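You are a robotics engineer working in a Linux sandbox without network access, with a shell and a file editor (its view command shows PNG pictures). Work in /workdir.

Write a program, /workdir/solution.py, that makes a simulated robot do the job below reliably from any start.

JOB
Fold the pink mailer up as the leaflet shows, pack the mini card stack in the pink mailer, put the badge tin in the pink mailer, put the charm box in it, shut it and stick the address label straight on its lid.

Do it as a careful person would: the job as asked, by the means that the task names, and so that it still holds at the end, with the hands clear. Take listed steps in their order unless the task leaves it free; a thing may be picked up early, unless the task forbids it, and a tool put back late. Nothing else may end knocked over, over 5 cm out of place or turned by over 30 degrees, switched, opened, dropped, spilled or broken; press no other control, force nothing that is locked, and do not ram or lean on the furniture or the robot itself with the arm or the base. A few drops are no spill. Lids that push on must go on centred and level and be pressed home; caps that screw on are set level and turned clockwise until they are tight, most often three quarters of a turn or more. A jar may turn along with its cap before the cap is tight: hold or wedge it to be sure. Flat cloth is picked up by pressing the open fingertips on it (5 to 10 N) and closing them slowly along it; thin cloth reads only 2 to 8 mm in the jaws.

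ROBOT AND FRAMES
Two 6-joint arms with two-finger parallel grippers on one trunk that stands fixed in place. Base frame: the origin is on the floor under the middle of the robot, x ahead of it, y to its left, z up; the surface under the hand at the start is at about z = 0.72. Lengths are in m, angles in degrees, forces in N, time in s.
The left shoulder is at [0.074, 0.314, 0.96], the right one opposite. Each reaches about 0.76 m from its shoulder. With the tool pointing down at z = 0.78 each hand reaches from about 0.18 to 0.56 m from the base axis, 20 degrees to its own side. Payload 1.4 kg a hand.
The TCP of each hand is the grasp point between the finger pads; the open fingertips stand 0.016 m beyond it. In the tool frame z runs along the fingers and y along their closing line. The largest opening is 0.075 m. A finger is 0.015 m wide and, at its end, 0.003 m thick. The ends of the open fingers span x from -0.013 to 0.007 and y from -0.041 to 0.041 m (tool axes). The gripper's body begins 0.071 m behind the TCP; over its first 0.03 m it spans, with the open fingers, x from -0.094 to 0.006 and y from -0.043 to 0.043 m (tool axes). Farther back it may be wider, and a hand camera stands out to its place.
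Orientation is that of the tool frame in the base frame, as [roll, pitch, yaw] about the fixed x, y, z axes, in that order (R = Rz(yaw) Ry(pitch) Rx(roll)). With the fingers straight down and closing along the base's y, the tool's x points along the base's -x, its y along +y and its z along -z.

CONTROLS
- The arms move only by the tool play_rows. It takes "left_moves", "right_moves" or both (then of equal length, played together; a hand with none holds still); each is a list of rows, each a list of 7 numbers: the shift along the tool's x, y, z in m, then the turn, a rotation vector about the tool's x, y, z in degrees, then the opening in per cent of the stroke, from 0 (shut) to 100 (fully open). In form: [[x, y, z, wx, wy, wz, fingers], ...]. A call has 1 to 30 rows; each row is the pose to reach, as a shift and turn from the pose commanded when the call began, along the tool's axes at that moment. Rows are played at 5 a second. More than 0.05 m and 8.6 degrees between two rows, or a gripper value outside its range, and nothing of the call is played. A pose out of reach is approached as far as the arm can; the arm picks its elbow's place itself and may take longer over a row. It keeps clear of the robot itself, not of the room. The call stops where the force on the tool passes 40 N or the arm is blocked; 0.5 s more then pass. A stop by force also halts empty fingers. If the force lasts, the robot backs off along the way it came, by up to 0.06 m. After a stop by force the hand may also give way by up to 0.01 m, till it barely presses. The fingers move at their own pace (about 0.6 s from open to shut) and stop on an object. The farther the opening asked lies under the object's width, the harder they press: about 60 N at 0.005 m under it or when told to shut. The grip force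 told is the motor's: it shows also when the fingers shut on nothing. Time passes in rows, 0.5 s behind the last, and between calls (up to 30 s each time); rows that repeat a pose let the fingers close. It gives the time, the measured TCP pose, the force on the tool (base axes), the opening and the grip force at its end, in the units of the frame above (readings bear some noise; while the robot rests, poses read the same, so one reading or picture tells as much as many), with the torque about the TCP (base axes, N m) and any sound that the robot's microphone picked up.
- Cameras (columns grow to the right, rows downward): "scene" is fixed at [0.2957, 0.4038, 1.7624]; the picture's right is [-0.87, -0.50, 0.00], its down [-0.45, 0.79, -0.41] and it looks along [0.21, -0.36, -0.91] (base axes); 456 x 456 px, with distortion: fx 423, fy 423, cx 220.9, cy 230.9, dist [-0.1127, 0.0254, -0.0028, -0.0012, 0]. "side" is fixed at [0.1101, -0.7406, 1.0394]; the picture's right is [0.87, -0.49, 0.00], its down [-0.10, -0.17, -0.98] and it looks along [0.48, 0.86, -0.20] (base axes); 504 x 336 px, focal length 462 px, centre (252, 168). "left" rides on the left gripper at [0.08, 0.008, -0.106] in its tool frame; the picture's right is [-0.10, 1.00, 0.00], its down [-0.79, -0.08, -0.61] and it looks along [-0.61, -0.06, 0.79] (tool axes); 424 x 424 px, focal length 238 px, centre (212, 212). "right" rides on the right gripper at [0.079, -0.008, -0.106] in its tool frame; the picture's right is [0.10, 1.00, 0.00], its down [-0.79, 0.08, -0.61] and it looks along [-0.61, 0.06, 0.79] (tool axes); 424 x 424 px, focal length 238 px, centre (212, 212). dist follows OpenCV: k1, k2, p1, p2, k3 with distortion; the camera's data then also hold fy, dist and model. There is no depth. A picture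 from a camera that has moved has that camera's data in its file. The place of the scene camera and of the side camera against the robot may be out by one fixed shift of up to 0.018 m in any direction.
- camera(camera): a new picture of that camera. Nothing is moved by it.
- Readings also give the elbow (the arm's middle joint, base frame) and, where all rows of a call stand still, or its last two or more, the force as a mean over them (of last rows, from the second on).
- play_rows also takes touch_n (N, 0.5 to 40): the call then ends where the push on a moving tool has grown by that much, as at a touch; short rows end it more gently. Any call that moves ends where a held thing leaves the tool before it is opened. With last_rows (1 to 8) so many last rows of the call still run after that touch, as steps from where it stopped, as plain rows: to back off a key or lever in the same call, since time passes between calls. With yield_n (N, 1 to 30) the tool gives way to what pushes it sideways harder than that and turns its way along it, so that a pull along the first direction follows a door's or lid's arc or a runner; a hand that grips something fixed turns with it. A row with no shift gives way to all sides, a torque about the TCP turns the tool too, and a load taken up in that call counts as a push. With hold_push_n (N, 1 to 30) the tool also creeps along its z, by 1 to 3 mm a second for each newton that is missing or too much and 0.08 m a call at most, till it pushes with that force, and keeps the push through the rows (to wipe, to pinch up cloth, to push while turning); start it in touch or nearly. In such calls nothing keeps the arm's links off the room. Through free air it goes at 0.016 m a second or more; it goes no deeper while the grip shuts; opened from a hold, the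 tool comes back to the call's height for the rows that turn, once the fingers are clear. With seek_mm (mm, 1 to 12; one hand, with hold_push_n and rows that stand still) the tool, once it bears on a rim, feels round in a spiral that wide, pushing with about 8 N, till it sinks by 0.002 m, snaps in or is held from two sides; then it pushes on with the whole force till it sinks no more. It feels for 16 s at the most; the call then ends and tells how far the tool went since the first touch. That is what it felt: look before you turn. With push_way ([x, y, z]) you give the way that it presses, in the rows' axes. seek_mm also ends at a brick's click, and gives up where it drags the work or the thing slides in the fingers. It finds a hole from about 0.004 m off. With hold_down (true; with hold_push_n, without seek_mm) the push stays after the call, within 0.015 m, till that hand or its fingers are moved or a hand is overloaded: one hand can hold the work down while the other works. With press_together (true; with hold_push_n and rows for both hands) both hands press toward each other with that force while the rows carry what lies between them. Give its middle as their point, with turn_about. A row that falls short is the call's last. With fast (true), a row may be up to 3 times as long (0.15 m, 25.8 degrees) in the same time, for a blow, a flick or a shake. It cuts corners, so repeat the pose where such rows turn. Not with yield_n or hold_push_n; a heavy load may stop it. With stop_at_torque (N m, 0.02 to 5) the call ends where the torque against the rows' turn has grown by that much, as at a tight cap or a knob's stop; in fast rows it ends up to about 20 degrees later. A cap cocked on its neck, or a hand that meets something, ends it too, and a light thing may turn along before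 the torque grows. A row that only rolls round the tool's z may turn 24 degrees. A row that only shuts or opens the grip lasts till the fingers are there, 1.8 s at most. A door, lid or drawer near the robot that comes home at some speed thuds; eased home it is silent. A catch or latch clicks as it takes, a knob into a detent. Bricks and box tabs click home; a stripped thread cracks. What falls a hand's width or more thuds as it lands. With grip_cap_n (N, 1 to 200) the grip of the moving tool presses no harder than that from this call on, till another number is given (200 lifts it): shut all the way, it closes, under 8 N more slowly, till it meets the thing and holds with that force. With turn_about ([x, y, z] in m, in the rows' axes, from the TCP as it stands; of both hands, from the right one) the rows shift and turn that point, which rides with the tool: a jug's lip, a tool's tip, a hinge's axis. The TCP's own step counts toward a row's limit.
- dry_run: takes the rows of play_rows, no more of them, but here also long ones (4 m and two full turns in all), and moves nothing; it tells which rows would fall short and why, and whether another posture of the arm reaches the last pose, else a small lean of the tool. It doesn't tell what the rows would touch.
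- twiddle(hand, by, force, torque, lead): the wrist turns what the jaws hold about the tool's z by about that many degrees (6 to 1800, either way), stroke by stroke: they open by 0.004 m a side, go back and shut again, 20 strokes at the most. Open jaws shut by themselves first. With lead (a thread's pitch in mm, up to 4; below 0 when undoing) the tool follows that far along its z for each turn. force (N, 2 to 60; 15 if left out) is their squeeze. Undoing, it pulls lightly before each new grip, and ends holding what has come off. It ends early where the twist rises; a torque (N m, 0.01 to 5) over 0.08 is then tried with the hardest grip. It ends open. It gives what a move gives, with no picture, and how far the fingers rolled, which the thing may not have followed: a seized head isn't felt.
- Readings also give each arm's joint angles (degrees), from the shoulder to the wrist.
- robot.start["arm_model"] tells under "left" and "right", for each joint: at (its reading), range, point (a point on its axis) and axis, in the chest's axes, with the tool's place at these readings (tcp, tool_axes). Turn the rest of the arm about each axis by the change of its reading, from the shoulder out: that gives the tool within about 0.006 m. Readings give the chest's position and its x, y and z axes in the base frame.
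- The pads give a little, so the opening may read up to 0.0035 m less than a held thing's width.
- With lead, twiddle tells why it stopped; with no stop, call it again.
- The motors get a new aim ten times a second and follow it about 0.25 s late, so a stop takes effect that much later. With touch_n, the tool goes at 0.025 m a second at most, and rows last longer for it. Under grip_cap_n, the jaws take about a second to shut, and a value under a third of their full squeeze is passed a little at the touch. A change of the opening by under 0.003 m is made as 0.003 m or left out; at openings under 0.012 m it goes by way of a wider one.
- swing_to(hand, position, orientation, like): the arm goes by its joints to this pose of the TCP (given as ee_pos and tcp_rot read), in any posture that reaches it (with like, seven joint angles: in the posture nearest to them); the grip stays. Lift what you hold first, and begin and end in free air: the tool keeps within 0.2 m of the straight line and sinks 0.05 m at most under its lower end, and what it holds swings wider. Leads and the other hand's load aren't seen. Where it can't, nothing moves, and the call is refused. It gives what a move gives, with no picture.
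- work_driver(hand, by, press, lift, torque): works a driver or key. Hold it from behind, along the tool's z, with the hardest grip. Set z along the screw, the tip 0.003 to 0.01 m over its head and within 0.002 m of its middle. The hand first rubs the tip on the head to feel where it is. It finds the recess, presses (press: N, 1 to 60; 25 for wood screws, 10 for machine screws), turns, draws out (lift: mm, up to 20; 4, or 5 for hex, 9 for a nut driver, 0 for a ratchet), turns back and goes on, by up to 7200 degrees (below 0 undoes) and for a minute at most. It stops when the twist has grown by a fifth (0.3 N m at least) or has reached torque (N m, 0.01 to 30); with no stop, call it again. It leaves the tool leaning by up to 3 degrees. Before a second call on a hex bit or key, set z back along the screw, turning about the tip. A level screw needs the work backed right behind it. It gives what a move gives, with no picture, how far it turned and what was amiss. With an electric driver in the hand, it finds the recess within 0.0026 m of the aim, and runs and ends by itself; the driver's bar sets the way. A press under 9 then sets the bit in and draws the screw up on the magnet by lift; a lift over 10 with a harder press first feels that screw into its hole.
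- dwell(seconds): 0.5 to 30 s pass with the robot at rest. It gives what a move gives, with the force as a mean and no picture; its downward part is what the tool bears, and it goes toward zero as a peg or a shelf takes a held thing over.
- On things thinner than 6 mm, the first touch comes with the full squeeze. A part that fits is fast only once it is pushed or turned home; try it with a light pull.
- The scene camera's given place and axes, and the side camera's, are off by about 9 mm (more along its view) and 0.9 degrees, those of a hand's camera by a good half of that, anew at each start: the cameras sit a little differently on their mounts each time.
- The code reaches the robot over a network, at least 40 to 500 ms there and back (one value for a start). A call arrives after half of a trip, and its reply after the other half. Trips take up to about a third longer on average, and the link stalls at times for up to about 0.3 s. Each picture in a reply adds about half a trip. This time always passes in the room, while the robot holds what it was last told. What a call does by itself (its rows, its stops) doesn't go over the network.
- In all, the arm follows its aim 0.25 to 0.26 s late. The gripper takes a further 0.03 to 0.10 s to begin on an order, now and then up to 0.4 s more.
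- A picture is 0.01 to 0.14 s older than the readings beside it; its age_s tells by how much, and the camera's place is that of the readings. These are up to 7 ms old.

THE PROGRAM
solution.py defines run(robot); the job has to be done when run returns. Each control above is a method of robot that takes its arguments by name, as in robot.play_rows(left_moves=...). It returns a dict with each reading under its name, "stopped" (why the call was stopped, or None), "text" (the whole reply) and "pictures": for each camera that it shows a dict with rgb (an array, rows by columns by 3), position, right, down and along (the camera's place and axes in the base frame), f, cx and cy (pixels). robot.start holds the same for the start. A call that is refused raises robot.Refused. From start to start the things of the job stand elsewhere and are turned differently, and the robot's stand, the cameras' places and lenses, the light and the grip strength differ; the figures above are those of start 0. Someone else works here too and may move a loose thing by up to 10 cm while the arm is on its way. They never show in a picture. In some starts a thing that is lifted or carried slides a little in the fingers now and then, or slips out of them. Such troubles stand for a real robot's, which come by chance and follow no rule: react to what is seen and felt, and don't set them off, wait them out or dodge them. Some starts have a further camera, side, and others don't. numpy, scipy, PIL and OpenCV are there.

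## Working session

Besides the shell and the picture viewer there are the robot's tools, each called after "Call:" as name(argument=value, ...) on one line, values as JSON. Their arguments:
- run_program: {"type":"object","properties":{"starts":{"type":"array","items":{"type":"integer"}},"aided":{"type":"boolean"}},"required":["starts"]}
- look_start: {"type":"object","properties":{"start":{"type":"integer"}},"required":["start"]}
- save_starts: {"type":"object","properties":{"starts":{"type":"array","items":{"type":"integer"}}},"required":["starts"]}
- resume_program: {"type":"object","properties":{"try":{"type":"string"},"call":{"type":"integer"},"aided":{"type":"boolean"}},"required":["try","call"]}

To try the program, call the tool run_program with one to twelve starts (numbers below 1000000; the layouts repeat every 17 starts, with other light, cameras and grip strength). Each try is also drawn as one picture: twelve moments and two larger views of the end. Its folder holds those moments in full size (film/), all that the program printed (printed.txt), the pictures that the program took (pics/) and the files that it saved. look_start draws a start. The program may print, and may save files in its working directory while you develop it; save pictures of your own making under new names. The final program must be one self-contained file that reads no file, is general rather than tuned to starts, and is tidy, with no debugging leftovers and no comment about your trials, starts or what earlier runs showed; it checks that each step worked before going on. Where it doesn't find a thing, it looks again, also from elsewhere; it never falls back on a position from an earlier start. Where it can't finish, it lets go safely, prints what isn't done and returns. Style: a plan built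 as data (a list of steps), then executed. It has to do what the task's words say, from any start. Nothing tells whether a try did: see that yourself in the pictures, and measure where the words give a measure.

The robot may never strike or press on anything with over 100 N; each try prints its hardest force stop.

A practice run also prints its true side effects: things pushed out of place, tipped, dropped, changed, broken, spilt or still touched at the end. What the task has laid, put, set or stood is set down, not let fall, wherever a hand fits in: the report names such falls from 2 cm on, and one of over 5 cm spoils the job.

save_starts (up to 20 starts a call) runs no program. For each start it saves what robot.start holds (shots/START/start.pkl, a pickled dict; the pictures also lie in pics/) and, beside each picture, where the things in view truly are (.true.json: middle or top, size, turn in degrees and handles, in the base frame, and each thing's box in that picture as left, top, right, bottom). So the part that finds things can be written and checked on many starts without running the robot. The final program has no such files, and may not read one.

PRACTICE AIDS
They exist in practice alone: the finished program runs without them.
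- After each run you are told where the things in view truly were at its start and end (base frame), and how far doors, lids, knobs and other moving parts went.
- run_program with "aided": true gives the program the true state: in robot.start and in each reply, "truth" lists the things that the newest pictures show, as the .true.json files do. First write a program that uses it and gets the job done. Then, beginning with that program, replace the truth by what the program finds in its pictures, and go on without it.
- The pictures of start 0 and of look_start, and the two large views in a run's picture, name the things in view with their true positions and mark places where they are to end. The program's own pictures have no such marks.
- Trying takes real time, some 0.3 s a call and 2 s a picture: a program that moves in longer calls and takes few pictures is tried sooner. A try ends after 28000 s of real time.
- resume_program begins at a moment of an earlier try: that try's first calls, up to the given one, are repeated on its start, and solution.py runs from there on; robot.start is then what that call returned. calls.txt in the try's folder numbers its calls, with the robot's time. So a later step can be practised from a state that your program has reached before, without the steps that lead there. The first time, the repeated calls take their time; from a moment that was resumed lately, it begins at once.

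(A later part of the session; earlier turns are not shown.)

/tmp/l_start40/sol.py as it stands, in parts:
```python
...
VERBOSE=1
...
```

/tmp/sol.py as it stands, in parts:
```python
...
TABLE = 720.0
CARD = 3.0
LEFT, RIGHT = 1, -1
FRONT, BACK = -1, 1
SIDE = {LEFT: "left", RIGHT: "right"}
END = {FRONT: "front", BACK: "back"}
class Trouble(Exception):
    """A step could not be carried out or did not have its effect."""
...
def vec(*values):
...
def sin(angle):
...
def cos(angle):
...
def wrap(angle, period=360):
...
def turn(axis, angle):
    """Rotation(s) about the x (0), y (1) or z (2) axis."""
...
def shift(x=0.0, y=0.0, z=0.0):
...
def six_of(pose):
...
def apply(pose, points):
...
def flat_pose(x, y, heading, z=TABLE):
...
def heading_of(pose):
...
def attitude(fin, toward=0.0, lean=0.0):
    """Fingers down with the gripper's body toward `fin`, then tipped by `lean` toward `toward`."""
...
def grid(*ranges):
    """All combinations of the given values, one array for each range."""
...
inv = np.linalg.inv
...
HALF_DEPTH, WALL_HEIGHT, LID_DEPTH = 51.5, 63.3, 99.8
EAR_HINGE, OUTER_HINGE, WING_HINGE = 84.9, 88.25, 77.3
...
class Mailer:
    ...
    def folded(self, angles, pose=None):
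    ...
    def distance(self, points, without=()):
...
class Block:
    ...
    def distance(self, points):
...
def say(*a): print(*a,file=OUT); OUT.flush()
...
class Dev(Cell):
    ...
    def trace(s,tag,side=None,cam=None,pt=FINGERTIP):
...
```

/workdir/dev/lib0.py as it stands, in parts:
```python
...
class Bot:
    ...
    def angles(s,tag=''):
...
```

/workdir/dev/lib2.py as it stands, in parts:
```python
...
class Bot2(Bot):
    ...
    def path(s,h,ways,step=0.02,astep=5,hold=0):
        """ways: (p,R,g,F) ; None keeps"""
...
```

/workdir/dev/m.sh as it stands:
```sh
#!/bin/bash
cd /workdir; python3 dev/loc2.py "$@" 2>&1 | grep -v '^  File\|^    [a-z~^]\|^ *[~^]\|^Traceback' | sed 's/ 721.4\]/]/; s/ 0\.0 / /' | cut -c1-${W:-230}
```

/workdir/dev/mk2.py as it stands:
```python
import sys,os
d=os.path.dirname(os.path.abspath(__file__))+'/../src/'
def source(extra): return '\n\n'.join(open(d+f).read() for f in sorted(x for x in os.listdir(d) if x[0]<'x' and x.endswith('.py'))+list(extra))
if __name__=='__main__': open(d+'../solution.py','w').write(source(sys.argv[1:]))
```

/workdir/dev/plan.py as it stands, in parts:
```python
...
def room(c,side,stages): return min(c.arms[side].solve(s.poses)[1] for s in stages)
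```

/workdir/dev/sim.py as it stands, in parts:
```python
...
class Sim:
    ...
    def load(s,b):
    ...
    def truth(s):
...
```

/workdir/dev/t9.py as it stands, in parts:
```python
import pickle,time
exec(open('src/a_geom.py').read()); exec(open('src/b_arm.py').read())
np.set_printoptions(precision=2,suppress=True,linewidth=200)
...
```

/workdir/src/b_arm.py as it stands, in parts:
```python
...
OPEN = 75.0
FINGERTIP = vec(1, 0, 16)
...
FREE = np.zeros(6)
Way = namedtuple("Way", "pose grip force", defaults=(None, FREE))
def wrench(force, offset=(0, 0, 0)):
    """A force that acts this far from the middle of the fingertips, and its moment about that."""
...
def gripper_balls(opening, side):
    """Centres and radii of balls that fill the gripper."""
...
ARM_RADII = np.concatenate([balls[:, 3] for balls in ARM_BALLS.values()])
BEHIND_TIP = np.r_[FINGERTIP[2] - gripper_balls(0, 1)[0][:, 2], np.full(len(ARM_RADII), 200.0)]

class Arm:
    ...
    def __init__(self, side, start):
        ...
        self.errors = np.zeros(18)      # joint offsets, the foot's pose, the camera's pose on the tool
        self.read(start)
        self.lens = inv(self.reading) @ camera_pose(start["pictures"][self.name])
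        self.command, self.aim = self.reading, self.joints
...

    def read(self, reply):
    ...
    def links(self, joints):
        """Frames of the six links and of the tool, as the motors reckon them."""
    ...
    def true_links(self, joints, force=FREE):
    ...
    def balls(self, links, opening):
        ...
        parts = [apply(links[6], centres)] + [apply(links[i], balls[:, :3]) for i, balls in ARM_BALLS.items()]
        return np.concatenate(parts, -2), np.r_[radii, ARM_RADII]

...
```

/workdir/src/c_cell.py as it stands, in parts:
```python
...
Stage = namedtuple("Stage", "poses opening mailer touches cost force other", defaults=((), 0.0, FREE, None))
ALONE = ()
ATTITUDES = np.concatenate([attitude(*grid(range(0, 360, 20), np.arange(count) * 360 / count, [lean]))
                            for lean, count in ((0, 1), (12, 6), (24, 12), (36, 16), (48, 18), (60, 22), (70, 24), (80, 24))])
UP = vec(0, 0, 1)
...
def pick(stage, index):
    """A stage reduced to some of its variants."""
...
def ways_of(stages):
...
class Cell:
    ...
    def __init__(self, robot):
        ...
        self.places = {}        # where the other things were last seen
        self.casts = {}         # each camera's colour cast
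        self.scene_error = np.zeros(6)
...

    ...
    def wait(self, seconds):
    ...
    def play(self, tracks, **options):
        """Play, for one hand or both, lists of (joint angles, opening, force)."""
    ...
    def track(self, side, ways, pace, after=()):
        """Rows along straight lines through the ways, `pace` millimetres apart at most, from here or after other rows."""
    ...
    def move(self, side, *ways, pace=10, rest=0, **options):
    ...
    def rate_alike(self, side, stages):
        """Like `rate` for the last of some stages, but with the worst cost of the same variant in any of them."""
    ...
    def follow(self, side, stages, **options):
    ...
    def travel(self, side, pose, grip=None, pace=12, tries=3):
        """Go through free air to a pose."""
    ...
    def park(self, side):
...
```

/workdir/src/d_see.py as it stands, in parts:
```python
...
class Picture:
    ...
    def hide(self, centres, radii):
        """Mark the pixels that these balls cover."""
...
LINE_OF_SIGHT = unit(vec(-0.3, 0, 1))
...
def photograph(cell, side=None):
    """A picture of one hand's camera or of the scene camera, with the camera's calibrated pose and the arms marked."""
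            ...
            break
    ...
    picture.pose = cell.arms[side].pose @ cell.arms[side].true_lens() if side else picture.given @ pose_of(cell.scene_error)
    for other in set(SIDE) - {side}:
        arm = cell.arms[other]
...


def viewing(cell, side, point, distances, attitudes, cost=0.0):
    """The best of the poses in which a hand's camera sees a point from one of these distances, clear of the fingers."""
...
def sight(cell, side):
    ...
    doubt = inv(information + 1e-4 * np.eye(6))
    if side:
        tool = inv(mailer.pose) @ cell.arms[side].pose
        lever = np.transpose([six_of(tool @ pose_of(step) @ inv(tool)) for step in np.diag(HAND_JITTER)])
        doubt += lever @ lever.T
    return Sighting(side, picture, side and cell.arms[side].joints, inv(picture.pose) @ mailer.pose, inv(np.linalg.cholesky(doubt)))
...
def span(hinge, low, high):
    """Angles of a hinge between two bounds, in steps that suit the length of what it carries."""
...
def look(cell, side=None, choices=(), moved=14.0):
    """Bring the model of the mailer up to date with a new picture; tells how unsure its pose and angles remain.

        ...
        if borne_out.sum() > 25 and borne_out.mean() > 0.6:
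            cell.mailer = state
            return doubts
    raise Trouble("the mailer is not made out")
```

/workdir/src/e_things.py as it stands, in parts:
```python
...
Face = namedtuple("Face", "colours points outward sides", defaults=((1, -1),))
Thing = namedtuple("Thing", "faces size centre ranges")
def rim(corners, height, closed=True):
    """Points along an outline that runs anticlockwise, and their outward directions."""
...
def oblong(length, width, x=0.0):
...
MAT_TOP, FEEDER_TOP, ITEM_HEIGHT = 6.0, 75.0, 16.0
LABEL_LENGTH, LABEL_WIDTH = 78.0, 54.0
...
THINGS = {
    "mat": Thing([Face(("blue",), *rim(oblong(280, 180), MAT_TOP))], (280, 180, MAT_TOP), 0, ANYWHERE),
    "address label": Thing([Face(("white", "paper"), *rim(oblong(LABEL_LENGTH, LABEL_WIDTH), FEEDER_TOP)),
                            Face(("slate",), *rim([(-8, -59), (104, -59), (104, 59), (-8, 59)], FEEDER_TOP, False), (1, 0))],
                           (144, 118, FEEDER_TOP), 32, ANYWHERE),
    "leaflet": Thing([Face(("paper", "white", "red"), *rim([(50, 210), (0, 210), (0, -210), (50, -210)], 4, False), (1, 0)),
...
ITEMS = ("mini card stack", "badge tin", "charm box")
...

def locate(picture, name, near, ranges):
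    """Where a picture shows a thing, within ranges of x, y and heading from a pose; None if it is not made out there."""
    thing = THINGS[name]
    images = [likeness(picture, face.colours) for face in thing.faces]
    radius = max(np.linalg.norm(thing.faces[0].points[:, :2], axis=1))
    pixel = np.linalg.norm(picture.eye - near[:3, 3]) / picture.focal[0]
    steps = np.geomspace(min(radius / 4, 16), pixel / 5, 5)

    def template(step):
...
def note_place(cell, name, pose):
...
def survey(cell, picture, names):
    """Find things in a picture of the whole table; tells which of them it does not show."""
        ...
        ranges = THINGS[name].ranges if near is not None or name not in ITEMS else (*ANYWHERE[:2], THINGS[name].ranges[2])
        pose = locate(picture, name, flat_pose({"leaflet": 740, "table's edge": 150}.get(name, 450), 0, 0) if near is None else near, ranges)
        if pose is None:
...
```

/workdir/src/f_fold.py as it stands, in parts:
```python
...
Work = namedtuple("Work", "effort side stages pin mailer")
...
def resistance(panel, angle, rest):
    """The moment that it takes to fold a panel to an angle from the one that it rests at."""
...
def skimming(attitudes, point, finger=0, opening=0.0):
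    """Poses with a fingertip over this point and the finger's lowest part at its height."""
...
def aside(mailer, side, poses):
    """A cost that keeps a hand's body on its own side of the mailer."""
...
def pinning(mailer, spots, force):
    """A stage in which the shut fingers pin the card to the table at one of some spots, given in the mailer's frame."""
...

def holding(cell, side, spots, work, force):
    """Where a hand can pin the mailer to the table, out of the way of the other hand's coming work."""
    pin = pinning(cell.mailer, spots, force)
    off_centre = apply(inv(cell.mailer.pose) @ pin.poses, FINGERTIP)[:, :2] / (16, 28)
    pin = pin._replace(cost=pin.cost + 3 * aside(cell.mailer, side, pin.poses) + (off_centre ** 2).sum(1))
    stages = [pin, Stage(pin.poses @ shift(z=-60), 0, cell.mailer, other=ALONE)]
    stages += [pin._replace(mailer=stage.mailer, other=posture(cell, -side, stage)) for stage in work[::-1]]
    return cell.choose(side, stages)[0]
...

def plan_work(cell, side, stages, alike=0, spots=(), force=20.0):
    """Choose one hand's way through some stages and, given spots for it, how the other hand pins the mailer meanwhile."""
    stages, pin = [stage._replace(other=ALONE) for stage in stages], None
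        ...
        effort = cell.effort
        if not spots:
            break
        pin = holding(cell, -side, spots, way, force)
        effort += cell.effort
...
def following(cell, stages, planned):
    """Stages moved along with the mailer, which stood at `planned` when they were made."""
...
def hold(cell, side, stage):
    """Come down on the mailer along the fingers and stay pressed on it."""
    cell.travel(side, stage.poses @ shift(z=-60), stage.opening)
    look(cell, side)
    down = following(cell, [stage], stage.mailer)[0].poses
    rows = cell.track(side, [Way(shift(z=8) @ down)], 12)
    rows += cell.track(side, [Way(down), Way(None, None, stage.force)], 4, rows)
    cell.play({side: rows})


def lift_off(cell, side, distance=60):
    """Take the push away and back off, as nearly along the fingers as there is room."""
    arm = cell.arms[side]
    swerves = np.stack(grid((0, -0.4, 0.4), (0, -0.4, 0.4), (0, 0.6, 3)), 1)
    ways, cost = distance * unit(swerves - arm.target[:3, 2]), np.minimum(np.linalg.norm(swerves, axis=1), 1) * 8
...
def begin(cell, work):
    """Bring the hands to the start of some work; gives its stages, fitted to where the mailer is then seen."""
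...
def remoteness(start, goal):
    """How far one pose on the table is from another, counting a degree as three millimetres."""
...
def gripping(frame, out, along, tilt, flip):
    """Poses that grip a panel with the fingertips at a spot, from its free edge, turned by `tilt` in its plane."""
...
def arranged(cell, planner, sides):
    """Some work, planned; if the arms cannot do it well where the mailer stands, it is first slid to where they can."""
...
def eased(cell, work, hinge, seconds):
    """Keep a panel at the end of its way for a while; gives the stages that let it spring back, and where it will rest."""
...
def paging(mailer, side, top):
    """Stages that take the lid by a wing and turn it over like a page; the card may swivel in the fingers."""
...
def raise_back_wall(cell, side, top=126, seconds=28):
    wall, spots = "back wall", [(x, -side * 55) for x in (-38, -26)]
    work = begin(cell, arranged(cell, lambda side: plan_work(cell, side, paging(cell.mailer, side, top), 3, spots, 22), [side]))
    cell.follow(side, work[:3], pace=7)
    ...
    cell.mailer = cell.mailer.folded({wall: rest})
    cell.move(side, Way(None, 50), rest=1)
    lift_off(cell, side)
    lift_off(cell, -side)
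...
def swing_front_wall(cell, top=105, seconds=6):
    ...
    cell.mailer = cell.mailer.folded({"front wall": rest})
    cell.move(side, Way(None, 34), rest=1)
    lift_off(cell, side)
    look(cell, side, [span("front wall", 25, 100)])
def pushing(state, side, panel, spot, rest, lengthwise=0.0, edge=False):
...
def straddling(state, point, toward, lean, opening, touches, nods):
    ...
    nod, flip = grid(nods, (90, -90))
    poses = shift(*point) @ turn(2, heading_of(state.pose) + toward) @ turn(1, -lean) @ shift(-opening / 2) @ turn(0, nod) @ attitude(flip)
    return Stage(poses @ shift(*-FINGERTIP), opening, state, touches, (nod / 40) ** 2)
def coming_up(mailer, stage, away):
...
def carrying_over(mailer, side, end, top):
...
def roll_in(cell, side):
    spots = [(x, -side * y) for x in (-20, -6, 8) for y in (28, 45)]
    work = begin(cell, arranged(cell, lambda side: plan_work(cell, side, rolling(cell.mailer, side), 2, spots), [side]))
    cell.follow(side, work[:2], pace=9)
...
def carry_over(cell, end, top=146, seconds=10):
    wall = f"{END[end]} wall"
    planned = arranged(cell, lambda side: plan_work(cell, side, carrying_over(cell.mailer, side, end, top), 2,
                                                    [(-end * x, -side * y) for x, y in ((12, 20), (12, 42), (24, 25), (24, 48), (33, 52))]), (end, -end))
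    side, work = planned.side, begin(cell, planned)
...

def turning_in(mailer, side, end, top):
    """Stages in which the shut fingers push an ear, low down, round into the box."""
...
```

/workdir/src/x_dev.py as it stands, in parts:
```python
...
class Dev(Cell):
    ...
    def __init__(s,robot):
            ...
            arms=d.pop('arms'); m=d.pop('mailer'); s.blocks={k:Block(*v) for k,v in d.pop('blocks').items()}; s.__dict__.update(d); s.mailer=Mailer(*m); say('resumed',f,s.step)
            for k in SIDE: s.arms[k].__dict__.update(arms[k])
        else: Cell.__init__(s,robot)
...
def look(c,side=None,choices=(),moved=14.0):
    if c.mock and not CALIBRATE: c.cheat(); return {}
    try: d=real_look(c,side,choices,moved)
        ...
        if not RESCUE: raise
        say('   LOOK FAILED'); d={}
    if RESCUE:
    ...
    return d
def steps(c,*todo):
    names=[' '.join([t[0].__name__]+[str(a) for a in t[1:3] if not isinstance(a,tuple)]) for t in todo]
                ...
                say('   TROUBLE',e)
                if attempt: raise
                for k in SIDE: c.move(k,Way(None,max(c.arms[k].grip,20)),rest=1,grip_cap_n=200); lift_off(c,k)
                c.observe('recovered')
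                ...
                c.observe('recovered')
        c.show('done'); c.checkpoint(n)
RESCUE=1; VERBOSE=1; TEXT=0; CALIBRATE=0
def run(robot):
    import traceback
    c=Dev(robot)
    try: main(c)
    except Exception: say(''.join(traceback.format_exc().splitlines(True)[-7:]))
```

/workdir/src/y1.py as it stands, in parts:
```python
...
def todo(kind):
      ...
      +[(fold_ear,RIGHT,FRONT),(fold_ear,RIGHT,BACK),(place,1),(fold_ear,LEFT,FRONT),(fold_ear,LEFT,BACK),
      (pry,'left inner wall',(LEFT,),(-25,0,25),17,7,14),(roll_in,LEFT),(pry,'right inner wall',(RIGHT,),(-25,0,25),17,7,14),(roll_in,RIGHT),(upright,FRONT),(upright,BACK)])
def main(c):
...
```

```bash
cd /workdir; cp -r src /tmp/src_ctx10; python3 - <<'E'
import re
def sub(f,a,b,n=1):
    s=open(f).read(); assert s.count(a)>=1,(f,a); 
    if n==1: assert s.count(a)==1,(f,a,s.count(a))
    open(f,'w').write(s.replace(a,b))
F='src/f_fold.py'
sub(F,'''def holding(cell, side, spots, work, force):
    """Where a hand can pin the mailer to the table, out of the way of the other hand's coming work."""
    pin = pinning(cell.mailer, spots, force)
    off_centre = apply(inv(cell.mailer.pose) @ pin.poses, FINGERTIP)[:, :2] / (16, 28)
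    pin = pin._replace(cost=pin.cost + 3 * aside(cell.mailer, side, pin.poses) + (off_centre ** 2).sum(1))
    stages = [pin, Stage(pin.poses @ shift(z=-60), 0, cell.mailer, other=ALONE)]
''','''def pinning_base(mailer, spots, force=20.0):
    """Like `pinning`, but the nearer to the middle of the base, the better."""
    pin = pinning(mailer, spots, force)
    return pin._replace(cost=pin.cost + ((apply(inv(mailer.pose) @ pin.poses, FINGERTIP)[:, :2] / (16, 28)) ** 2).sum(1))


def standoff(pin):
    """Where a hand sets out from to hold the mailer."""
    return pin.poses @ shift(z=-85 if pin.opening else -60)


def holding(cell, side, pin, work):
    """Of the ways in which a hand can hold the mailer, one that leaves room for the other hand's coming work."""
    pin = pin._replace(cost=pin.cost + 3 * aside(cell.mailer, side, pin.poses))
    stages = [pin, Stage(standoff(pin), pin.opening, cell.mailer, other=ALONE)]
''')
sub(F,'''def plan_work(cell, side, stages, alike=0, spots=(), force=20.0):
    """Choose one hand's way through some stages and, given spots for it, how the other hand pins the mailer meanwhile."""''',
'''def plan_work(cell, side, stages, alike=0, pins=None):
    """Choose one hand's way through some stages and, if it is to do so, how the other hand holds the mailer meanwhile."""''')
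sub(F,'''        if not spots:
            break
        pin = holding(cell, -side, spots, way, force)''','''        if pins is None:
            break
        pin = holding(cell, -side, pins, way)''')
sub(F,'''    """Come down on the mailer along the fingers and stay pressed on it."""
    cell.travel(side, stage.poses @ shift(z=-60), stage.opening)
    look(cell, side)
    down = following(cell, [stage], stage.mailer)[0].poses
    rows = cell.track(side, [Way(shift(z=8) @ down)], 12)
    rows += cell.track(side, [Way(down), Way(None, None, stage.force)], 4, rows)
    cell.play({side: rows})


def lift_off(cell, side, distance=60):
    """Take the push away and back off, as nearly along the fingers as there is room."""
    arm = cell.arms[side]
''','''    """Come down on the mailer along the fingers, shut them and stay pressed on it."""
    cell.travel(side, standoff(stage), stage.opening)
    look(cell, side)
    down = following(cell, [stage], stage.mailer)[0].poses
    rows = cell.track(side, [Way(shift(z=8) @ down)], 12)
    rows += cell.track(side, [Way(down)] + [Way(None, 0)] * 4 * bool(stage.opening) + [Way(None, None, stage.force)], 4, rows)
    cell.play({side: rows})


def lift_off(cell, side, opening=None, distance=60):
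    """Take the push away, open the fingers and back off, as nearly along them as there is room."""
    arm = cell.arms[side]
    if opening:
        cell.move(side, Way(None), Way(None, opening), rest=1, grip_cap_n=200)
''')
sub(F,'''paging(cell.mailer, side, top), 3, spots, 22), [side]))''','''paging(cell.mailer, side, top), 3, pinning_base(cell.mailer, spots, 22)), [side]))''')
sub(F,'''    cell.move(side, Way(None, 50), rest=1)
    lift_off(cell, side)''','''    lift_off(cell, side, 50)''')
sub(F,'''    cell.move(side, Way(None, 34), rest=1)
    lift_off(cell, side)''','''    lift_off(cell, side, 34)''')
sub(F,'''rolling(cell.mailer, side), 2, spots), [side]))''','''rolling(cell.mailer, side), 2, pinning_base(cell.mailer, spots)), [side]))''')
sub(F,'''    planned = arranged(cell, lambda side: plan_work(cell, side, carrying_over(cell.mailer, side, end, top), 2,
                                                    [(-end * x, -side * y) for x, y in ((12, 20), (12, 42), (24, 25), (24, 48), (33, 52))]), (end, -end))''',
'''    spots = vec((12, 20), (12, 42), (24, 25), (24, 48), (33, 52))
    planned = arranged(cell, lambda side: plan_work(cell, side, carrying_over(cell.mailer, side, end, top), 2,
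                                                    pinning_base(cell.mailer, spots * (-end, -side))), (end, -end))''')
sub(F,'''shift(-opening / 2) @ turn(0, nod) @ attitude(flip)''','''shift(-opening / 2, 0, 5 * np.abs(sin(nod))) @ turn(0, nod) @ attitude(flip)''')
s=open(F).read(); i=s.index('def turning_in')
s=s[:i]+'''def turning_in(mailer, side, flap, spot, top):
    """Stages in which the shut fingers push an ear or a wing round toward the inside."""
    rest = mailer.angles[flap]
    push = [pushing(mailer.folded({flap: angle}), side, flap, spot, rest) for angle in np.linspace(rest + 2, top, int((top - rest) / 16) + 2)]
    return coming_up(mailer, push[0], -14 * mailer.frames()[flap][:3, 2] + 4 * UP) + push


def fold_ear(cell, side, end, top=140, seconds=3):
    ear, spots = f"{SIDE[side]} {END[end]} ear", [(x, -side * y) for x in (-16, 0, 16) for y in (15, 42)]
    work = begin(cell, arranged(cell, lambda side: plan_work(cell, side, turning_in(cell.mailer, side, ear, (34, -side * end * 17), top), 2,
                                                             pinning_base(cell.mailer, spots, 22)), [side]))
    cell.follow(side, work[:2], pace=9)
    cell.trace("in", side, SIDE[side])
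    stepwise(cell, side, work[2:], pace=9)
    back, rest = eased(cell, work, ear, seconds)
    cell.trace("held", side, "scene")
    cell.follow(side, back, pace=12)
    cell.mailer = cell.mailer.folded({ear: rest})
    lift_off(cell, side)
    lift_off(cell, -side)
    look(cell, -side, [span(ear, 40, 120)])
'''
open(F,'w').write(s)
B='src/b_arm.py'
sub(B,'''BEHIND_TIP = np.r_[FINGERTIP[2] - gripper_balls(0, 1)[0][:, 2], np.full(len(ARM_RADII), 200.0)]''','''BEHIND_TIP = np.r_[FINGERTIP[2] - gripper_balls(0, 1)[0][:, 2], np.full(len(ARM_RADII), 200.0), 0]
EMPTY = vec(-44, 0, -120, 1)''')
sub(B,'''        self.read(start)
''','''        self.burden = EMPTY             # the centre and the radius of a ball round what the hand carries
        self.read(start)
''')
sub(B,'''        return np.concatenate(parts, -2), np.r_[radii, ARM_RADII]''','''        return np.concatenate(parts + [apply(links[6], self.burden[None, :3])], -2), np.r_[radii, ARM_RADII, self.burden[3]]''')
sub('src/c_cell.py','''        self.casts = {} ''','''        self.packed = {}        # where the things lie in the mailer, in its frame
        self.casts = {} ''')
E
cat > src/g_pack.py <<'E'
# ---------------------------------------------------------------- packing

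def carrying(cell, side, *legs):
    """Work of several legs, with free travel between them, in which a hand keeps the same grip on a thing."""
    legs = [[stage._replace(other=ALONE) for stage in leg] for leg in legs]
    cost = sum(cell.rate_alike(side, leg)[1] for leg in legs)
    if not np.isfinite(cost).any():
        raise Trouble(f"no clear way for the {SIDE[side]} hand")
    return Work(cost.min(), side, [[pick(stage, cost.argmin()) for stage in leg] for leg in legs], None, cell.mailer)


def in_mailer(cell, point):
    return (np.abs(apply(inv(cell.mailer.pose), point)[:2]) < (HALF_DEPTH, WING_HINGE)).all()


def pile(cell):
    """The pose of an item set on what lies in the middle of the mailer already, in the mailer's frame."""
    tops = [pose[2, 3] + MAT_TOP + ITEM_HEIGHT for pose in cell.packed.values() if np.linalg.norm(pose[:2, 3]) < 60]
    return flat_pose(2, 0, 90, max(tops + [CARD]) - MAT_TOP)


def fetching(cell, name):
    """Stages that take an item by two sides, and stages that set it on the pile in the mailer."""
    length, width = THINGS[name].size[:2]
    yaw, nod, cant, flip = grid(range(0, 360, 20 if length == width else 180), range(0, 50, 7), range(-9, 10, 3), (0, 180))
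    opening, cost = min(width + 22, OPEN), ((nod - 14) / 14) ** 2 + (cant / 3) ** 2
    take = cell.places[name] @ shift(z=-TABLE) @ turn(2, yaw) @ skimming(turn(0, cant) @ attitude(0, 0, nod), (TABLE + MAT_TOP + 3) * UP, 0, opening)
    lay = cell.mailer.pose @ pile(cell) @ turn(2, flip) @ skimming(attitude(0, 0, nod), (MAT_TOP + 6) * UP, 0, width)
    lay = shift(z=opening / 2 * np.abs(sin(cant))) @ lay
    over = shift(z=WALL_HEIGHT + 22 - MAT_TOP - pile(cell)[2, 3]) @ lay
    yielding = cell.mailer.folded({"back wall": min(cell.mailer.angles["back wall"], 84), "lid": min(cell.mailer.angles["lid"], 0)})
    return ([Stage(shift(z=height) @ take, opening, cell.mailer, (name, "mat"), cost) for height in (55, 0, 90)],
            [Stage(poses, width + 7, yielding, ("front wall", "back wall", "base"))
             for poses in (shift(*-30 * cell.mailer.pose[:3, 0] + 10 * UP) @ over, over, lay)])


def spot(cell, side, name):
    """Find a thing anew: with a hand's camera or, failing that, with the scene camera and the arms out of the way."""
    picture = photograph(cell, side)
    pose = locate(picture, name, cell.places[name], (120, 120, THINGS[name].ranges[2]))
    cell.found(picture, name, pose)
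    if pose is not None:
        return note_place(cell, name, pose)
    for hand in SIDE:
        cell.park(hand)
    if survey(cell, photograph(cell), [name]):
        raise Trouble(f"the {name} is not seen")
    cell.travel(side, cell.arms[side].target)


def approach(cell, side, name):
    """Bring a hand over an item, going by its own camera; gives the stages that take it and those that lay it down."""
    for _ in range(4):
        expected, (take, lay) = cell.places[name], carrying(cell, side, *fetching(cell, name)).stages
        cell.travel(side, take[0].poses, take[0].opening)
        spot(cell, side, name)
        if remoteness(expected, cell.places[name]) < 25 and np.allclose(cell.arms[side].target, take[0].poses, atol=3):
            return [stage._replace(poses=cell.places[name] @ inv(expected) @ stage.poses) for stage in take], lay
    raise Trouble(f"the {name} does not stay where it was seen")


def check_grip(cell, side, name):
    if abs(cell.arms[side].width - THINGS[name].size[1]) > 6:
        raise Trouble(f"the {name} is not in the fingers")


def pack(cell, name):
    side = arranged(cell, lambda side: carrying(cell, side, *fetching(cell, name)), (LEFT, RIGHT)).side
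    arm, (length, width) = cell.arms[side], THINGS[name].size[:2]
    cell.park(-side)
    planned = cell.mailer
    take, lay = approach(cell, side, name)
    rows = cell.track(side, [Way(shift(z=24) @ take[1].poses)], 10)
    cell.play({side: rows + cell.track(side, ways_of(take[1:2]), 4, rows)})
    cell.trace("at", side, SIDE[side])
    cell.move(side, Way(None, 0), rest=6, grip_cap_n=18)
    cell.trace("grip", side, SIDE[side])
    check_grip(cell, side, name)
    cell.move(side, Way(take[2].poses), pace=12)
    cell.blocks.pop(name)
    arm.burden = np.r_[FINGERTIP - (0, 0, 6), length / 2]
    cell.travel(side, lay[0].poses, pace=9)
    check_grip(cell, side, name)
    look(cell, side)
    lay = following(cell, lay, planned)
    rows = cell.track(side, [Way(lay[1].poses), Way(shift(z=12) @ lay[2].poses)], 8)
    cell.play({side: rows + cell.track(side, [Way(lay[2].poses)], 4, rows)})
    cell.trace("down", side, SIDE[side])
    check_grip(cell, side, name)
    cell.move(side, Way(None, width + 7), rest=2, grip_cap_n=200)
    arm.burden = EMPTY
    cell.follow(side, lay[1::-1], pace=10)
    cell.move(side, Way(None, OPEN))
    picture = photograph(cell, side)
    pose = locate(picture, name, cell.mailer.pose @ pile(cell), (50, 70, THINGS[name].ranges[2]))
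    cell.found(picture, name, pose)
    if pose is None or not in_mailer(cell, pose[:3, 3]):
        raise Trouble(f"the {name} is not seen in the mailer")
    cell.packed[name] = inv(cell.mailer.pose) @ pose


# ---------------------------------------------------------------- shutting

def gripping_lid(mailer, side):
    """A stage in which the fingers reach down over the tuck flap and grip the lid."""
    along, tilt, flip = grid(side * vec(0, 25, 50), range(-24, 25, 8), (1, -1))
    return Stage(gripping(mailer.frames()["lid"], LID_DEPTH - 9, along, tilt, flip), 40, mailer, ("lid", "tuck flap"),
                 (tilt / 16) ** 2 + (along / 25) ** 2, FREE, ALONE)


def gripping_front(mailer, side):
    """A stage in which the fingers grip the front wall near one end and press the mailer down by it."""
    along, tilt, flip = grid(-side * vec(25, 40, 55), range(-60, 61, 10), (1, -1))
    return Stage(gripping(mailer.folded({"front wall": 90}).frames()["front wall"], 44, along, tilt, flip), 34, mailer, ("front wall",),
                 (tilt / 40) ** 2 + (along / 40) ** 2, wrench(-6 * UP), ALONE)


def follow_braced(cell, side, stages, pace):
    """Follow stages while the other hand, which grips the work, pushes back as hard."""
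    arm, other = cell.arms[side], cell.arms[-side]
    rows = cell.track(side, ways_of(stages), pace)
    levers = apply(arm.true_links(np.array([joints for joints, _, _ in rows]))[-1], FINGERTIP) - apply(other.target, FINGERTIP)
    cell.play({side: rows, -side: [(other.aim, other.grip, wrench(-force[:3], lever)) for (_, _, force), lever in zip(rows, levers)]})


def fold_wing(cell, side, top=172, seconds=10):
    wing = f"{SIDE[side]} lid wing"
    work = begin(cell, arranged(cell, lambda side: plan_work(cell, side, turning_in(cell.mailer, side, wing, (38, -side * 52), top), 2,
                                                             gripping_lid(cell.mailer, -side)), [side]))
    cell.follow(side, work[:2], pace=9)
    cell.trace("in", side, SIDE[side])
    follow_braced(cell, side, work[2:] + [work[-1]._replace(force=1.3 * work[-1].force)], 9)
    back, rest = eased(cell, work, wing, seconds)
    cell.trace("held", side, "scene")
    follow_braced(cell, side, back, 12)
    cell.mailer = cell.mailer.folded({wing: rest})
    lift_off(cell, side)
    lift_off(cell, -side, 40, 85)
    look(cell, None, [span(wing, 50, 130)])


def creasing(mailer, side, top):
    """Stages in which the fingers grip the tuck flap from its side and turn it down."""
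    flap = "tuck flap"
    out, tilt, flip = grid((24, 34), range(20, 111, 10), (1, -1))

    def stage(angle, opening=0.0):
        state = mailer.folded({flap: angle})
        return Stage(gripping(state.frames()[flap], out, side * 52, side * tilt, flip), opening, state, (flap,), ((tilt - 70) / 40) ** 2)

    around = stage(mailer.angles[flap], 34)
    return [around._replace(poses=around.poses @ shift(z=-55)), around] + [stage(angle) for angle in np.linspace(mailer.angles[flap], top, 9)]


def crease_tuck(cell, top=112, seconds=1):
    planned = arranged(cell, lambda side: plan_work(cell, side, creasing(cell.mailer, side, top), 10, gripping_front(cell.mailer, -side)), (RIGHT, LEFT))
    side, work = planned.side, begin(cell, planned)
    cell.follow(side, work[:2], pace=7)
    cell.trace("at", side, SIDE[side])
    cell.move(side, Way(None, 0), rest=1, grip_cap_n=200)
    cell.follow(side, work[2:], pace=9)
    cell.trace("turn", side, "scene")
    back, rest = eased(cell, work[2:], "tuck flap", seconds)
    cell.follow(side, back[:-1], pace=12)
    cell.mailer = cell.mailer.folded({"tuck flap": rest})
    lift_off(cell, side, 34)
    lift_off(cell, -side, 34)
    look(cell, None, [span("tuck flap", 20, 90)])


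def shutting(mailer, side):
    """Stages that pinch the tuck flap toward the lid, swing both down until the flap is behind the front wall, and press the lid home."""
    flap, upright, nods = "tuck flap", 90 - mailer.angles["back wall"], range(-45, 46, 5)
    ajar, bent, along = mailer.angles["lid"] - upright, mailer.angles[flap], side * 10

    def pinch(lid, tuck, out):
        lid, tuck = max(lid, ajar + 3), max(tuck, bent + 2)
        state, lean = mailer.folded({"lid": lid + upright, flap: tuck}), max(lid + tuck / 2 - 90, 0)
        frames, point = state.frames(), state.point(flap, out, along, -CARD / 2)
        width = (apply(inv(frames["lid"]), point)[2] + CARD / 2) / cos(lid - lean)
        stage = straddling(state, point, 180, -lean, min(width, OPEN), (flap, "lid", "front wall"), nods)
        force = frames["lid"][:3, 2] * resistance("lid", lid + upright, ajar + upright) / 65 if width < OPEN else frames[flap][:3, 2] * resistance(flap, tuck, bent) / out
        return stage._replace(force=wrench(force))

    def press(lid, tuck, lean, opening, force):
        state = mailer.folded({"lid": lid + upright, flap: tuck})
        stage = straddling(state, state.point("lid", LID_DEPTH - 36, along, -CARD / 2), 0, lean, opening, (flap, "lid", "front wall"), nods)
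        return stage._replace(force=wrench(force * state.frames()["lid"][:3, 2]))

    stages = [pinch(*values) for values in ((0, 0, 47), (16, bent + 10, 47), (27, 80, 46), (32, 100, 42), (34, 114, 37), (46, 114, 37), (57, 114, 37), (66, 112, 37))]
    stages += [press(*values) for values in ((67, 104, 18, 58, 1.5), (72, 102, 8, OPEN, 2), (82, 96, 5, OPEN, 3), (90, 90, 5, OPEN, 4), (91, 90, 5, OPEN, 8))]
    return [Stage(shift(z=height) @ stages[0].poses, OPEN, mailer, (flap,)) for height in (45, 12)] + stages


def shut_lid(cell):
    planned = arranged(cell, lambda side: plan_work(cell, side, shutting(cell.mailer, side), 14), (RIGHT, LEFT))
    side, work = planned.side, begin(cell, planned)
    for a, b in ((0, 3), (3, 5), (5, 7), (7, 10), (10, 12), (12, 15)):
        cell.follow(side, work[a:b], pace=7)
        cell.trace("shut", side, "scene")
    cell.wait(2)
    cell.mailer = work[-1].mailer
    lift_off(cell, side)
    look(cell, side, [[{"lid": 90, "tuck flap": 90}] + [{"lid": lid, "tuck flap": tuck} for lid in range(36, 90, 4) for tuck in range(40, 111, 10)]])
E
cat > src/h_label.py <<'E'
# ---------------------------------------------------------------- labelling

LABEL = "address label"
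LABEL_GRIP = shift(14 - LABEL_LENGTH / 2)
BARE_LABEL = Thing([Face(("white", "paper"), *rim(oblong(LABEL_LENGTH, LABEL_WIDTH), 0))], (0, 0, 0), 0, None)


def examine(cell, side, name, distance=200):
    """Bring a hand's camera over a thing and find its place there."""
    for _ in range(3):
        expected, centre = cell.places[name], apply(cell.places[name], vec(0, 0, THINGS[name].size[2]))
        attitudes = ATTITUDES[(ATTITUDES[:, 2, :3] @ LINE_OF_SIGHT) < -cos(40)]
        view = viewing(cell, side, centre, (distance, distance + 40), attitudes, 30 * (1 + attitudes[:, 2, :3] @ LINE_OF_SIGHT))
        cell.travel(side, view, OPEN)
        spot(cell, side, name)
        if remoteness(expected, cell.places[name]) < 45 and np.allclose(cell.arms[side].target, view, atol=3):
            return
    raise Trouble(f"the {name} does not stay where it was seen")


def label_place(mailer):
    """Where the leaflet shows the label on the lid."""
    return mailer.frames()["lid"] @ shift(HALF_DEPTH, -19, -CARD / 2) @ turn(1, 180)


def labelling(cell):
    """Stages that take the label by the end that stands out from the feeder and draw it off, and stages that lay it on the lid."""
    yaw, pitch, fin = grid(range(-40, 41, 10), range(25, 56, 5), (90, -90))
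    grips = LABEL_GRIP @ turn(2, yaw) @ attitude(fin, 0, 90 - pitch) @ shift(*-FINGERTIP)
    cost, label = (yaw / 8) ** 2 + ((pitch - 30) / 8) ** 2, cell.places[LABEL] @ shift(z=FEEDER_TOP)
    lid = label_place(cell.mailer)
    return ([Stage(label @ motion @ grips @ shift(z=-back), opening, cell.mailer, touches, cost)
             for motion, back, opening, touches in ((shift(z=5), 45, 36, ()), (shift(), 0, 36, (LABEL,)), (shift(), 0, 0, (LABEL,)),
                                                    (shift(-10, 0, 12), 0, 0, (LABEL,)), (shift(-15, 0, 70), 0, 0, ()))],
            [Stage(lid @ motion @ grips, opening, cell.mailer, ("lid",))
             for motion, opening in ((shift(-3, 0, 75), 0), (shift(-3, 0, 4), 0), (shift(-3, 0, 7), 8), (shift(-20, 0, 7), 8), (shift(-24, 0, 45), 8))])


def dabbing(mailer, spots, force):
    """A stage in which the shut fingers press on the label at one of some spots, given in its frame."""
    attitudes = flat_pose(0, 0, heading_of(mailer.pose), 0) @ ATTITUDES[-ATTITUDES[:, 2, 2] > cos(50)]
    down = np.concatenate([skimming(attitudes, apply(label_place(mailer), vec(*spot, 0))) for spot in spots])
    return Stage(down, 0, mailer, ("lid",), 8 * (1 + down[:, 2, 2]), wrench(-force * UP), ALONE)


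def plan_labelling(cell, side):
    work = carrying(cell, side, *labelling(cell))
    pin = holding(cell, -side, dabbing(cell.mailer, [(24, 0)], 4), work.stages[1])
    return work._replace(effort=work.effort + cell.effort, pin=pin)


def lay_label(cell):
    side = arranged(cell, lambda side: plan_labelling(cell, side), (RIGHT, LEFT)).side
    arm = cell.arms[side]
    cell.park(-side)
    examine(cell, side, LABEL)
    work = plan_labelling(cell, side)
    take, lay = work.stages
    cell.travel(side, take[0].poses, take[0].opening)
    cell.follow(side, take[1:2], pace=6)
    cell.move(side, Way(None, 0), rest=3, grip_cap_n=10)
    cell.follow(side, take[3:4], pace=3)
    cell.follow(side, take[4:], pace=8)
    cell.trace("peeled", side, "scene")
    gripped = inv(take[2].poses) @ cell.places[LABEL] @ shift(z=FEEDER_TOP) @ LABEL_GRIP
    pitch = np.degrees(np.arcsin(abs(gripped[2, 2])))
    nominal = gripped @ turn(1, pitch + 4) @ inv(LABEL_GRIP)
    arm.burden = np.r_[nominal[:3, 3], 44]
    cell.travel(side, lay[0].poses, pace=8)
    arm.burden = EMPTY
    cell.travel(-side, standoff(work.pin), 0)
    picture = look(cell, -side)
    *lay, pin = following(cell, lay + [work.pin], work.mailer)
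    if not cell.mock:
        held = locate(picture, BARE_LABEL, arm.pose @ nominal, (25, 25, 30))
        say("   label in hand", picture.rating, held is not None and six_of(inv(arm.pose @ nominal) @ held))
        if held is None:
            raise Trouble("the label is not in the fingers")
        lay = [stage._replace(poses=stage.poses @ nominal @ inv(held) @ arm.pose) for stage in lay]
    cell.move(side, Way(shift(z=50) @ lay[1].poses), pace=8)
    cell.follow(side, lay[1:2], pace=4)
    cell.trace("laid", side, SIDE[-side])
    rows = cell.track(-side, [Way(shift(z=8) @ pin.poses)], 12)
    cell.play({-side: rows + cell.track(-side, [Way(pin.poses), Way(None, None, pin.force)], 4, rows)})
    cell.trace("pinned", -side, SIDE[-side])
    cell.follow(side, lay[2:3], rest=2, grip_cap_n=200)
    cell.follow(side, lay[3:], pace=5)
    cell.trace("let go", side, SIDE[-side])
    lift_off(cell, -side)


def dabbing_all(mailer):
    dabs = [dabbing(mailer, [spot], 4) for spot in ((0, 0), (-28, 0), (-28, 18), (28, 18), (28, -18), (-28, -18))]
    return [dabs[0]._replace(poses=shift(z=50) @ dabs[0].poses, force=FREE)] + [
        dab._replace(poses=shift(z=height) @ dab.poses, force=share * dab.force) for dab in dabs for height, share in ((14, 0), (4, 0), (0, 1), (14, 0))]


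def press_label(cell):
    planned = arranged(cell, lambda side: plan_work(cell, side, dabbing_all(cell.mailer), 24), (LEFT, RIGHT))
    side, work = planned.side, begin(cell, planned)
    cell.follow(side, work, pace=6)
    lift_off(cell, side)
    for hand in SIDE:
        cell.park(hand)
    picture = look(cell)
    if not cell.mock:
        pose = locate(picture, BARE_LABEL, label_place(cell.mailer), (30, 30, 30))
        say("   label on lid", picture.rating, pose is not None and six_of(inv(label_place(cell.mailer)) @ pose))
E
python3 - <<'E'
def sub(f,a,b,n=1):
    s=open(f).read(); assert s.count(a)>=1,(f,a); 
    if n==1: assert s.count(a)==1,(f,a,s.count(a))
    open(f,'w').write(s.replace(a,b))
E_='/workdir/src/e_things.py'
sub(E_,'''def locate(picture, name, near, ranges):''','''def locate(picture, thing, near, ranges):''')
sub(E_,'''    thing = THINGS[name]
    images =''','''    images =''')
sub(E_,'locate(picture, name, flat','locate(picture, THINGS[name], flat')
sub(E_,'''    thing = THINGS[name]
    cell.places[name] = pose
''','''    thing = THINGS[name]
    if name in ITEMS and "mat" in cell.blocks:
        on_mat = cell.blocks["mat"].distance(vec(*pose[:2, 3], TABLE + 1)) < 0
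        pose = flat_pose(*pose[:2, 3], heading_of(pose), TABLE - MAT_TOP * (not on_mat))
    cell.places[name] = pose
''')
sub('/workdir/src/g_pack.py','locate(picture, name,','locate(picture, THINGS[name],',2)
D='/workdir/src/d_see.py'
sub(D,'''    """Bring the model of the mailer up to date with a new picture; tells how unsure its pose and angles remain.''','''    """Bring the model of the mailer up to date with a new picture, and give that picture.''')
sub(D,'''            cell.mailer = state
            return doubts''','''            cell.mailer = state
            return picture''')
sub(D,'''    for other in set(SIDE) - {side}:''','''    if side:
        burden = cell.arms[side].burden
        picture.hide(apply(cell.arms[side].pose, burden[None, :3]), burden[3:] * (burden is not EMPTY))
    for other in set(SIDE) - {side}:''')
E
grep -n "def hide" -A8 src/d_see.py; python3 - <<'E'
import pickle,numpy as np
P=pickle.load(open('/workdir/dev/places.pkl','rb'))
print({k:np.round([v[0][0,3],v[0][1,3],v[0][2,3]]).tolist() for k,v in P[0].items()})
E
for s in 6 11 15 10; do grep ' done ' runs/046_start$s/out.txt | tail -1 | cut -c1-170; done
```

```text
42:    def hide(self, centres, radii):
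43-        """Mark the pixels that these balls cover."""
44-        depths = (centres - self.eye) @ self.pose[:3, 2]
45-        for pixel, radius, depth in zip(self.project(centres), radii, depths):
46-            if depth > 1.5 * radius + 20:
47-                cv2.circle(self.covered, tuple(int(round(p)) for p in pixel), int(self.focal[0] * (radius + 2) / depth + 1), 1, -1)
48-        self.hidden |= self.covered
49-
50-
{'mat': [621.0, 317.0, 720.0], 'leaflet': [786.0, -62.0, 720.0], "table's edge": [258.0, 0.0, 720.0], 'address label': [491.0, -324.0, 720.0], 'mini card stack': [682.0, 254.0, 720.0], 'badge tin': [597.0, 292.0, 720.0], 'charm box': [543.0, 369.0, 720.0]}
#225 t487 done | [465.  10. 722.] 53.0 0 rfe=1.1 fw=21 rwt~=0.6 rbe~=-1.3 bw=73 lbe=-1.3 llw=10
#242 t462 done | [367. -91. 721.] 12.0 0 fw=30 rfe~=93 llw~=11 bw=50 rwt=0.6 rbe=90
#277 t522 done | [391. -52. 721.] 7.0 0 fw=28 rbe=94 rfe=99 bw=62 lbe~=-1.3 llw~=16
#477 t835 done | [393.  34. 722.] 4.0 0 fw=52 rfe=99 lfe~=99 low~=69 bw=55 rbe=94 riw=21 lwt~=1.9 liw~=23 lbe~=98 llw~=13
```

```bash
cd /workdir; python3 - <<'E'
def sub(f,a,b,n=1):
    s=open(f).read(); assert s.count(a)>=1,(f,a); 
    if n==1: assert s.count(a)==1,(f,a,s.count(a))
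    open(f,'w').write(s.replace(a,b))
sub('src/d_see.py','''burden[3:] * (burden is not EMPTY))''','''burden[3:])''')
X='src/x_dev.py'
sub(X,'''    if c.mock and not CALIBRATE: c.cheat(); return {}''','''    if c.mock and not CALIBRATE: c.cheat(); return None''')
sub(X,'''say('   LOOK FAILED'); d={}''','''say('   LOOK FAILED'); d=photograph(c,side)''')
sub(X,'''def steps(c,*todo):''','''real_locate=locate
def locate(p,thing,near,ranges):
    c=CELL
    if not c.mock: return real_locate(p,thing,near,ranges)
    name=[n for n in THINGS if THINGS[n] is thing][0]; t=c.truth[name]; p.rating=1; h=heading_of(near)
    return flat_pose(1000*t['centre'][0],1000*t['centre'][1],h+wrap(t['yaw']+90*(name==LABEL)-h,180)*(ranges[2]>0),near[2,3])
def found(s,p,name,pose):
    t=s.truth.get(name); say(f'   found #{s.n}',name,round(p.rating,2),pose is not None and t and np.r_[(inv(s.G)@pose)[:2,3]-1000*np.array(t['centre'][:2]),wrap(heading_of(inv(s.G)@pose)-t['yaw']-90*(name=='address label'),180)])
def things(s):
    B=inv(s.true_mailer().pose)@s.G
    say('   things',*[f"{short(n)}{apply(B,1000*np.array(t['centre'])).round()} {wrap(t['yaw']+heading_of(B),180):.0f}/{t['tilt']:.0f}" for n,t in s.truth.items() if n in ITEMS+(LABEL,)])
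Dev.found=found; Dev.things=things
def steps(c,*todo):''')
sub(X,'''                if attempt: raise
''','''                if attempt and not GOON: raise
                for k in SIDE: c.arms[k].burden=EMPTY
''')
sub(X,'''for k in SIDE: c.move(k,Way(None,max(c.arms[k].grip,20)),rest=1,grip_cap_n=200); lift_off(c,k)''','''for k in SIDE: lift_off(c,k,max(c.arms[k].width+8,20),80)''')
sub(X,'''c.show('done'); c.checkpoint(n)''','''c.show('done'); t[0] in (pack,lay_label,press_label,shut_lid) and c.things(); c.checkpoint(n)''')
sub(X,'''RESCUE=1; VERBOSE=1;''','''GOON=1; RESCUE=1; VERBOSE=1;''')
sub(X,'''    c=Dev(robot)
''','''    global CELL
    CELL=c=Dev(robot)
''')
sub(X,'''            for k in SIDE: s.arms[k].__dict__.update(arms[k])''','''            for k in SIDE: s.arms[k].__dict__.update(arms[k])''')
sub('src/y1.py','''(upright,FRONT),(upright,BACK)])''','''(upright,FRONT),(upright,BACK),
      *[(pack,n) for n in ITEMS],(fold_wing,LEFT),(fold_wing,RIGHT),(crease_tuck,),(shut_lid,),(lay_label,),(press_label,)])''')
E
cat > dev/box.sh <<'E'
#!/bin/bash
# box.sh LAYOUT FROM TO "extra SET" args...   (steps 18.. = pack)
cd /workdir; L=$1; A=$2; B=$3; S=$4; shift 4
dev/m.sh $L x_dev.py y1.py "G={'FROM':$A,'TO':$B,'KIND':1,'GOON':0,'SET':dict(fw=86,bw=86,lfe=90,lbe=90,rfe=90,rbe=90,low=90,lwt=90,liw=90,row=90,rwt=90,riw=90,$S),'VERBOSE':${V:-1}}" "pose=${P:-(.40,-.05,4)}" "$@"
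E
chmod +x dev/box.sh; python3 - <<'E'
import sys; sys.path.insert(0,'/workdir/dev')
from plan import *
G=load('x_dev.py','y1.py')
for i,t in enumerate(G['todo'](1)): print(i,t[0].__name__,end='; ')
E
time dev/box.sh 6 18 21 "llw=10" film=3 mu_table=.5 mu_finger=.8 | grep -v '^   thread' | cut -c1-200
```

```text
0 place; 1 pry; 2 pry; 3 raise_back_wall; 4 carry_over; 5 swing_front_wall; 6 carry_over; 7 fold_ear; 8 fold_ear; 9 place; 10 fold_ear; 11 fold_ear; 12 pry; 13 roll_in; 14 pry; 15 roll_in; 16 upright; 17 upright; 18 pack; 19 pack; 20 pack; 21 fold_wing; 22 fold_wing; 23 crease_tuck; 24 shut_lid; 25 lay_label; 26 press_label;    SOUND #3 a click
>> pack mini card stack
   slide 66 [  8.5  18.1 -21. ]
   slide 4 [-1.6  1.4 -1.1]
   found #9 mini card stack 1 [0. 0. 0.]
#10 t24 at tip[319.3 382.6  10. ] err[-0.2 -0.2  0.2] F[1.9 1.3 2.5] w75.0 lag [8. 1.] | [398.  -69.4] 23.9 fw=86 bw=86 lfe=90 lbe=90 low=90 lwt=90 liw=90 llw=10 rfe=90 rbe=90 row=90 rwt=90 riw=90
#11 t26 grip tip[319.4 382.8   9.9] err[-0.1  0.1  0.1] F[1.5 0.5 1.5] w53.9 lag [8. 1.] | [398.  -69.4] 23.9 fw=86 bw=86 lfe=90 lbe=90 low=90 lwt=90 liw=90 llw=10 rfe=90 rbe=90 row=90 rwt=90 riw=90
#14 t38 down tip[1.5 1.  8.8] err[-0.5  1.  -1. ] F[-0.7 -2.2  2.3] w54.0 lag [7. 1.] | [398.  -69.4] 23.9 fw=86 bw=86 lfe=90 lbe=90 low=90 lwt=90 liw=90 llw=10 rfe=90 rbe=90 row=90 rwt=90 riw=90
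   found #19 mini card stack 1 [0. 0. 0.]
#19 t44 done | [398.  -69.4] 23.9 fw=86 bw=86 lfe=90 lbe=90 low=90 lwt=90 liw=90 llw=10 rfe=90 rbe=90 row=90 rwt=90 riw=90
   things mcs[ 1.  0. 11.] 90/0 bt[327. 291.  14.] -18/0 cb[286. 205.  14.] -13/0 al[ -73. -313.   75.] -90/0
>> pack badge tin
   found #23 badge tin 1 [0. 0. 0.]
#24 t52 at tip[326.8 291.   10. ] err[-0.1  0.1  0.2] F[ 2.2 -1.4  2.6] w74.0 lag [9. 1.] | [398.  -69.4] 23.9 fw=86 bw=86 lfe=90 lbe=90 low=90 lwt=90 liw=90 llw=10 rfe=90 rbe=90 row=90 rwt=90 riw=90
#25 t54 grip tip[327.  291.3   9.8] err[ 0.1  0.4 -0. ] F[ 1.8 -2.1  2.8] w51.9 lag [9. 1.] | [398.  -69.4] 23.9 fw=86 bw=86 lfe=90 lbe=90 low=90 lwt=90 liw=90 llw=10 rfe=90 rbe=90 row=90 rwt=90 riw=9
#28 t65 down tip[ 1.4  0.9 24.8] err[-0.6  0.9 -1. ] F[ 0.5 -1.9  1.3] w51.9 lag [7. 1.] | [398.  -69.4] 23.9 fw=86 bw=86 lfe=90 lbe=90 low=90 lwt=90 liw=90 llw=10 rfe=90 rbe=90 row=90 rwt=90 riw=90
   found #33 badge tin 1 [0. 0. 0.]
#33 t71 done | [398.  -69.4] 23.9 fw=86 bw=86 lfe=90 lbe=90 low=90 lwt=90 liw=90 llw=10 rfe=90 rbe=90 row=90 rwt=90 riw=90
   things mcs[ 1.  0. 11.] 90/0 bt[ 2. -0. 27.] -90/0 cb[286. 205.  14.] -13/0 al[ -73. -313.   75.] -90/0
>> pack charm box
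   found #37 charm box 1 [0. 0. 0.]
#38 t80 at tip[285.6 205.3  10.1] err[-0.   0.1  0.3] F[ 1.3 -1.5  1.1] w64.0 lag [9. 1.] | [398.  -69.4] 23.9 fw=86 bw=86 lfe=90 lbe=90 low=90 lwt=90 liw=90 llw=10 rfe=90 rbe=90 row=90 rwt=90 riw=90
#39 t82 grip tip[285.9 205.6   9.8] err[ 0.2  0.3 -0. ] F[ 2.  -0.7  2. ] w41.9 lag [9. 1.] | [398.  -69.4] 23.9 fw=86 bw=86 lfe=90 lbe=90 low=90 lwt=90 liw=90 llw=10 rfe=90 rbe=90 row=90 rwt=90 riw=9
#42 t92 down tip[ 1.5  0.9 40.8] err[-0.5  0.9 -1. ] F[ 0.8 -1.3  1.3] w42.0 lag [7. 1.] | [398.  -69.4] 23.9 fw=86 bw=86 lfe=90 lbe=90 low=90 lwt=90 liw=90 llw=10 rfe=90 rbe=90 row=90 rwt=90 riw=90
   found #47 charm box 1 [0. 0. 0.]
#47 t98 done | [398.  -69.4] 23.9 fw=86 bw=86 lfe=90 lbe=90 low=90 lwt=90 liw=90 llw=10 rfe=90 rbe=90 row=90 rwt=90 riw=90
   things mcs[ 1.  0. 11.] 90/0 bt[ 2.  0. 27.] 90/0 cb[ 1.  1. 43.] 90/0 al[ -73. -313.   75.] -90/0
near {'d': 0.081, 'who': ('right_f1_0', 'beam'), 'call': 4} hits [('lf-1_0', 'badge tin'), ('lf-1_0', 'charm box'), ('lf-1_0', 'mini card stack'), ('lf1_0', 'badge tin'), ('lf1_0', 'charm box'), ('lf1
real	0m14.239s
user	0m13.602s
sys	0m0.116s
```

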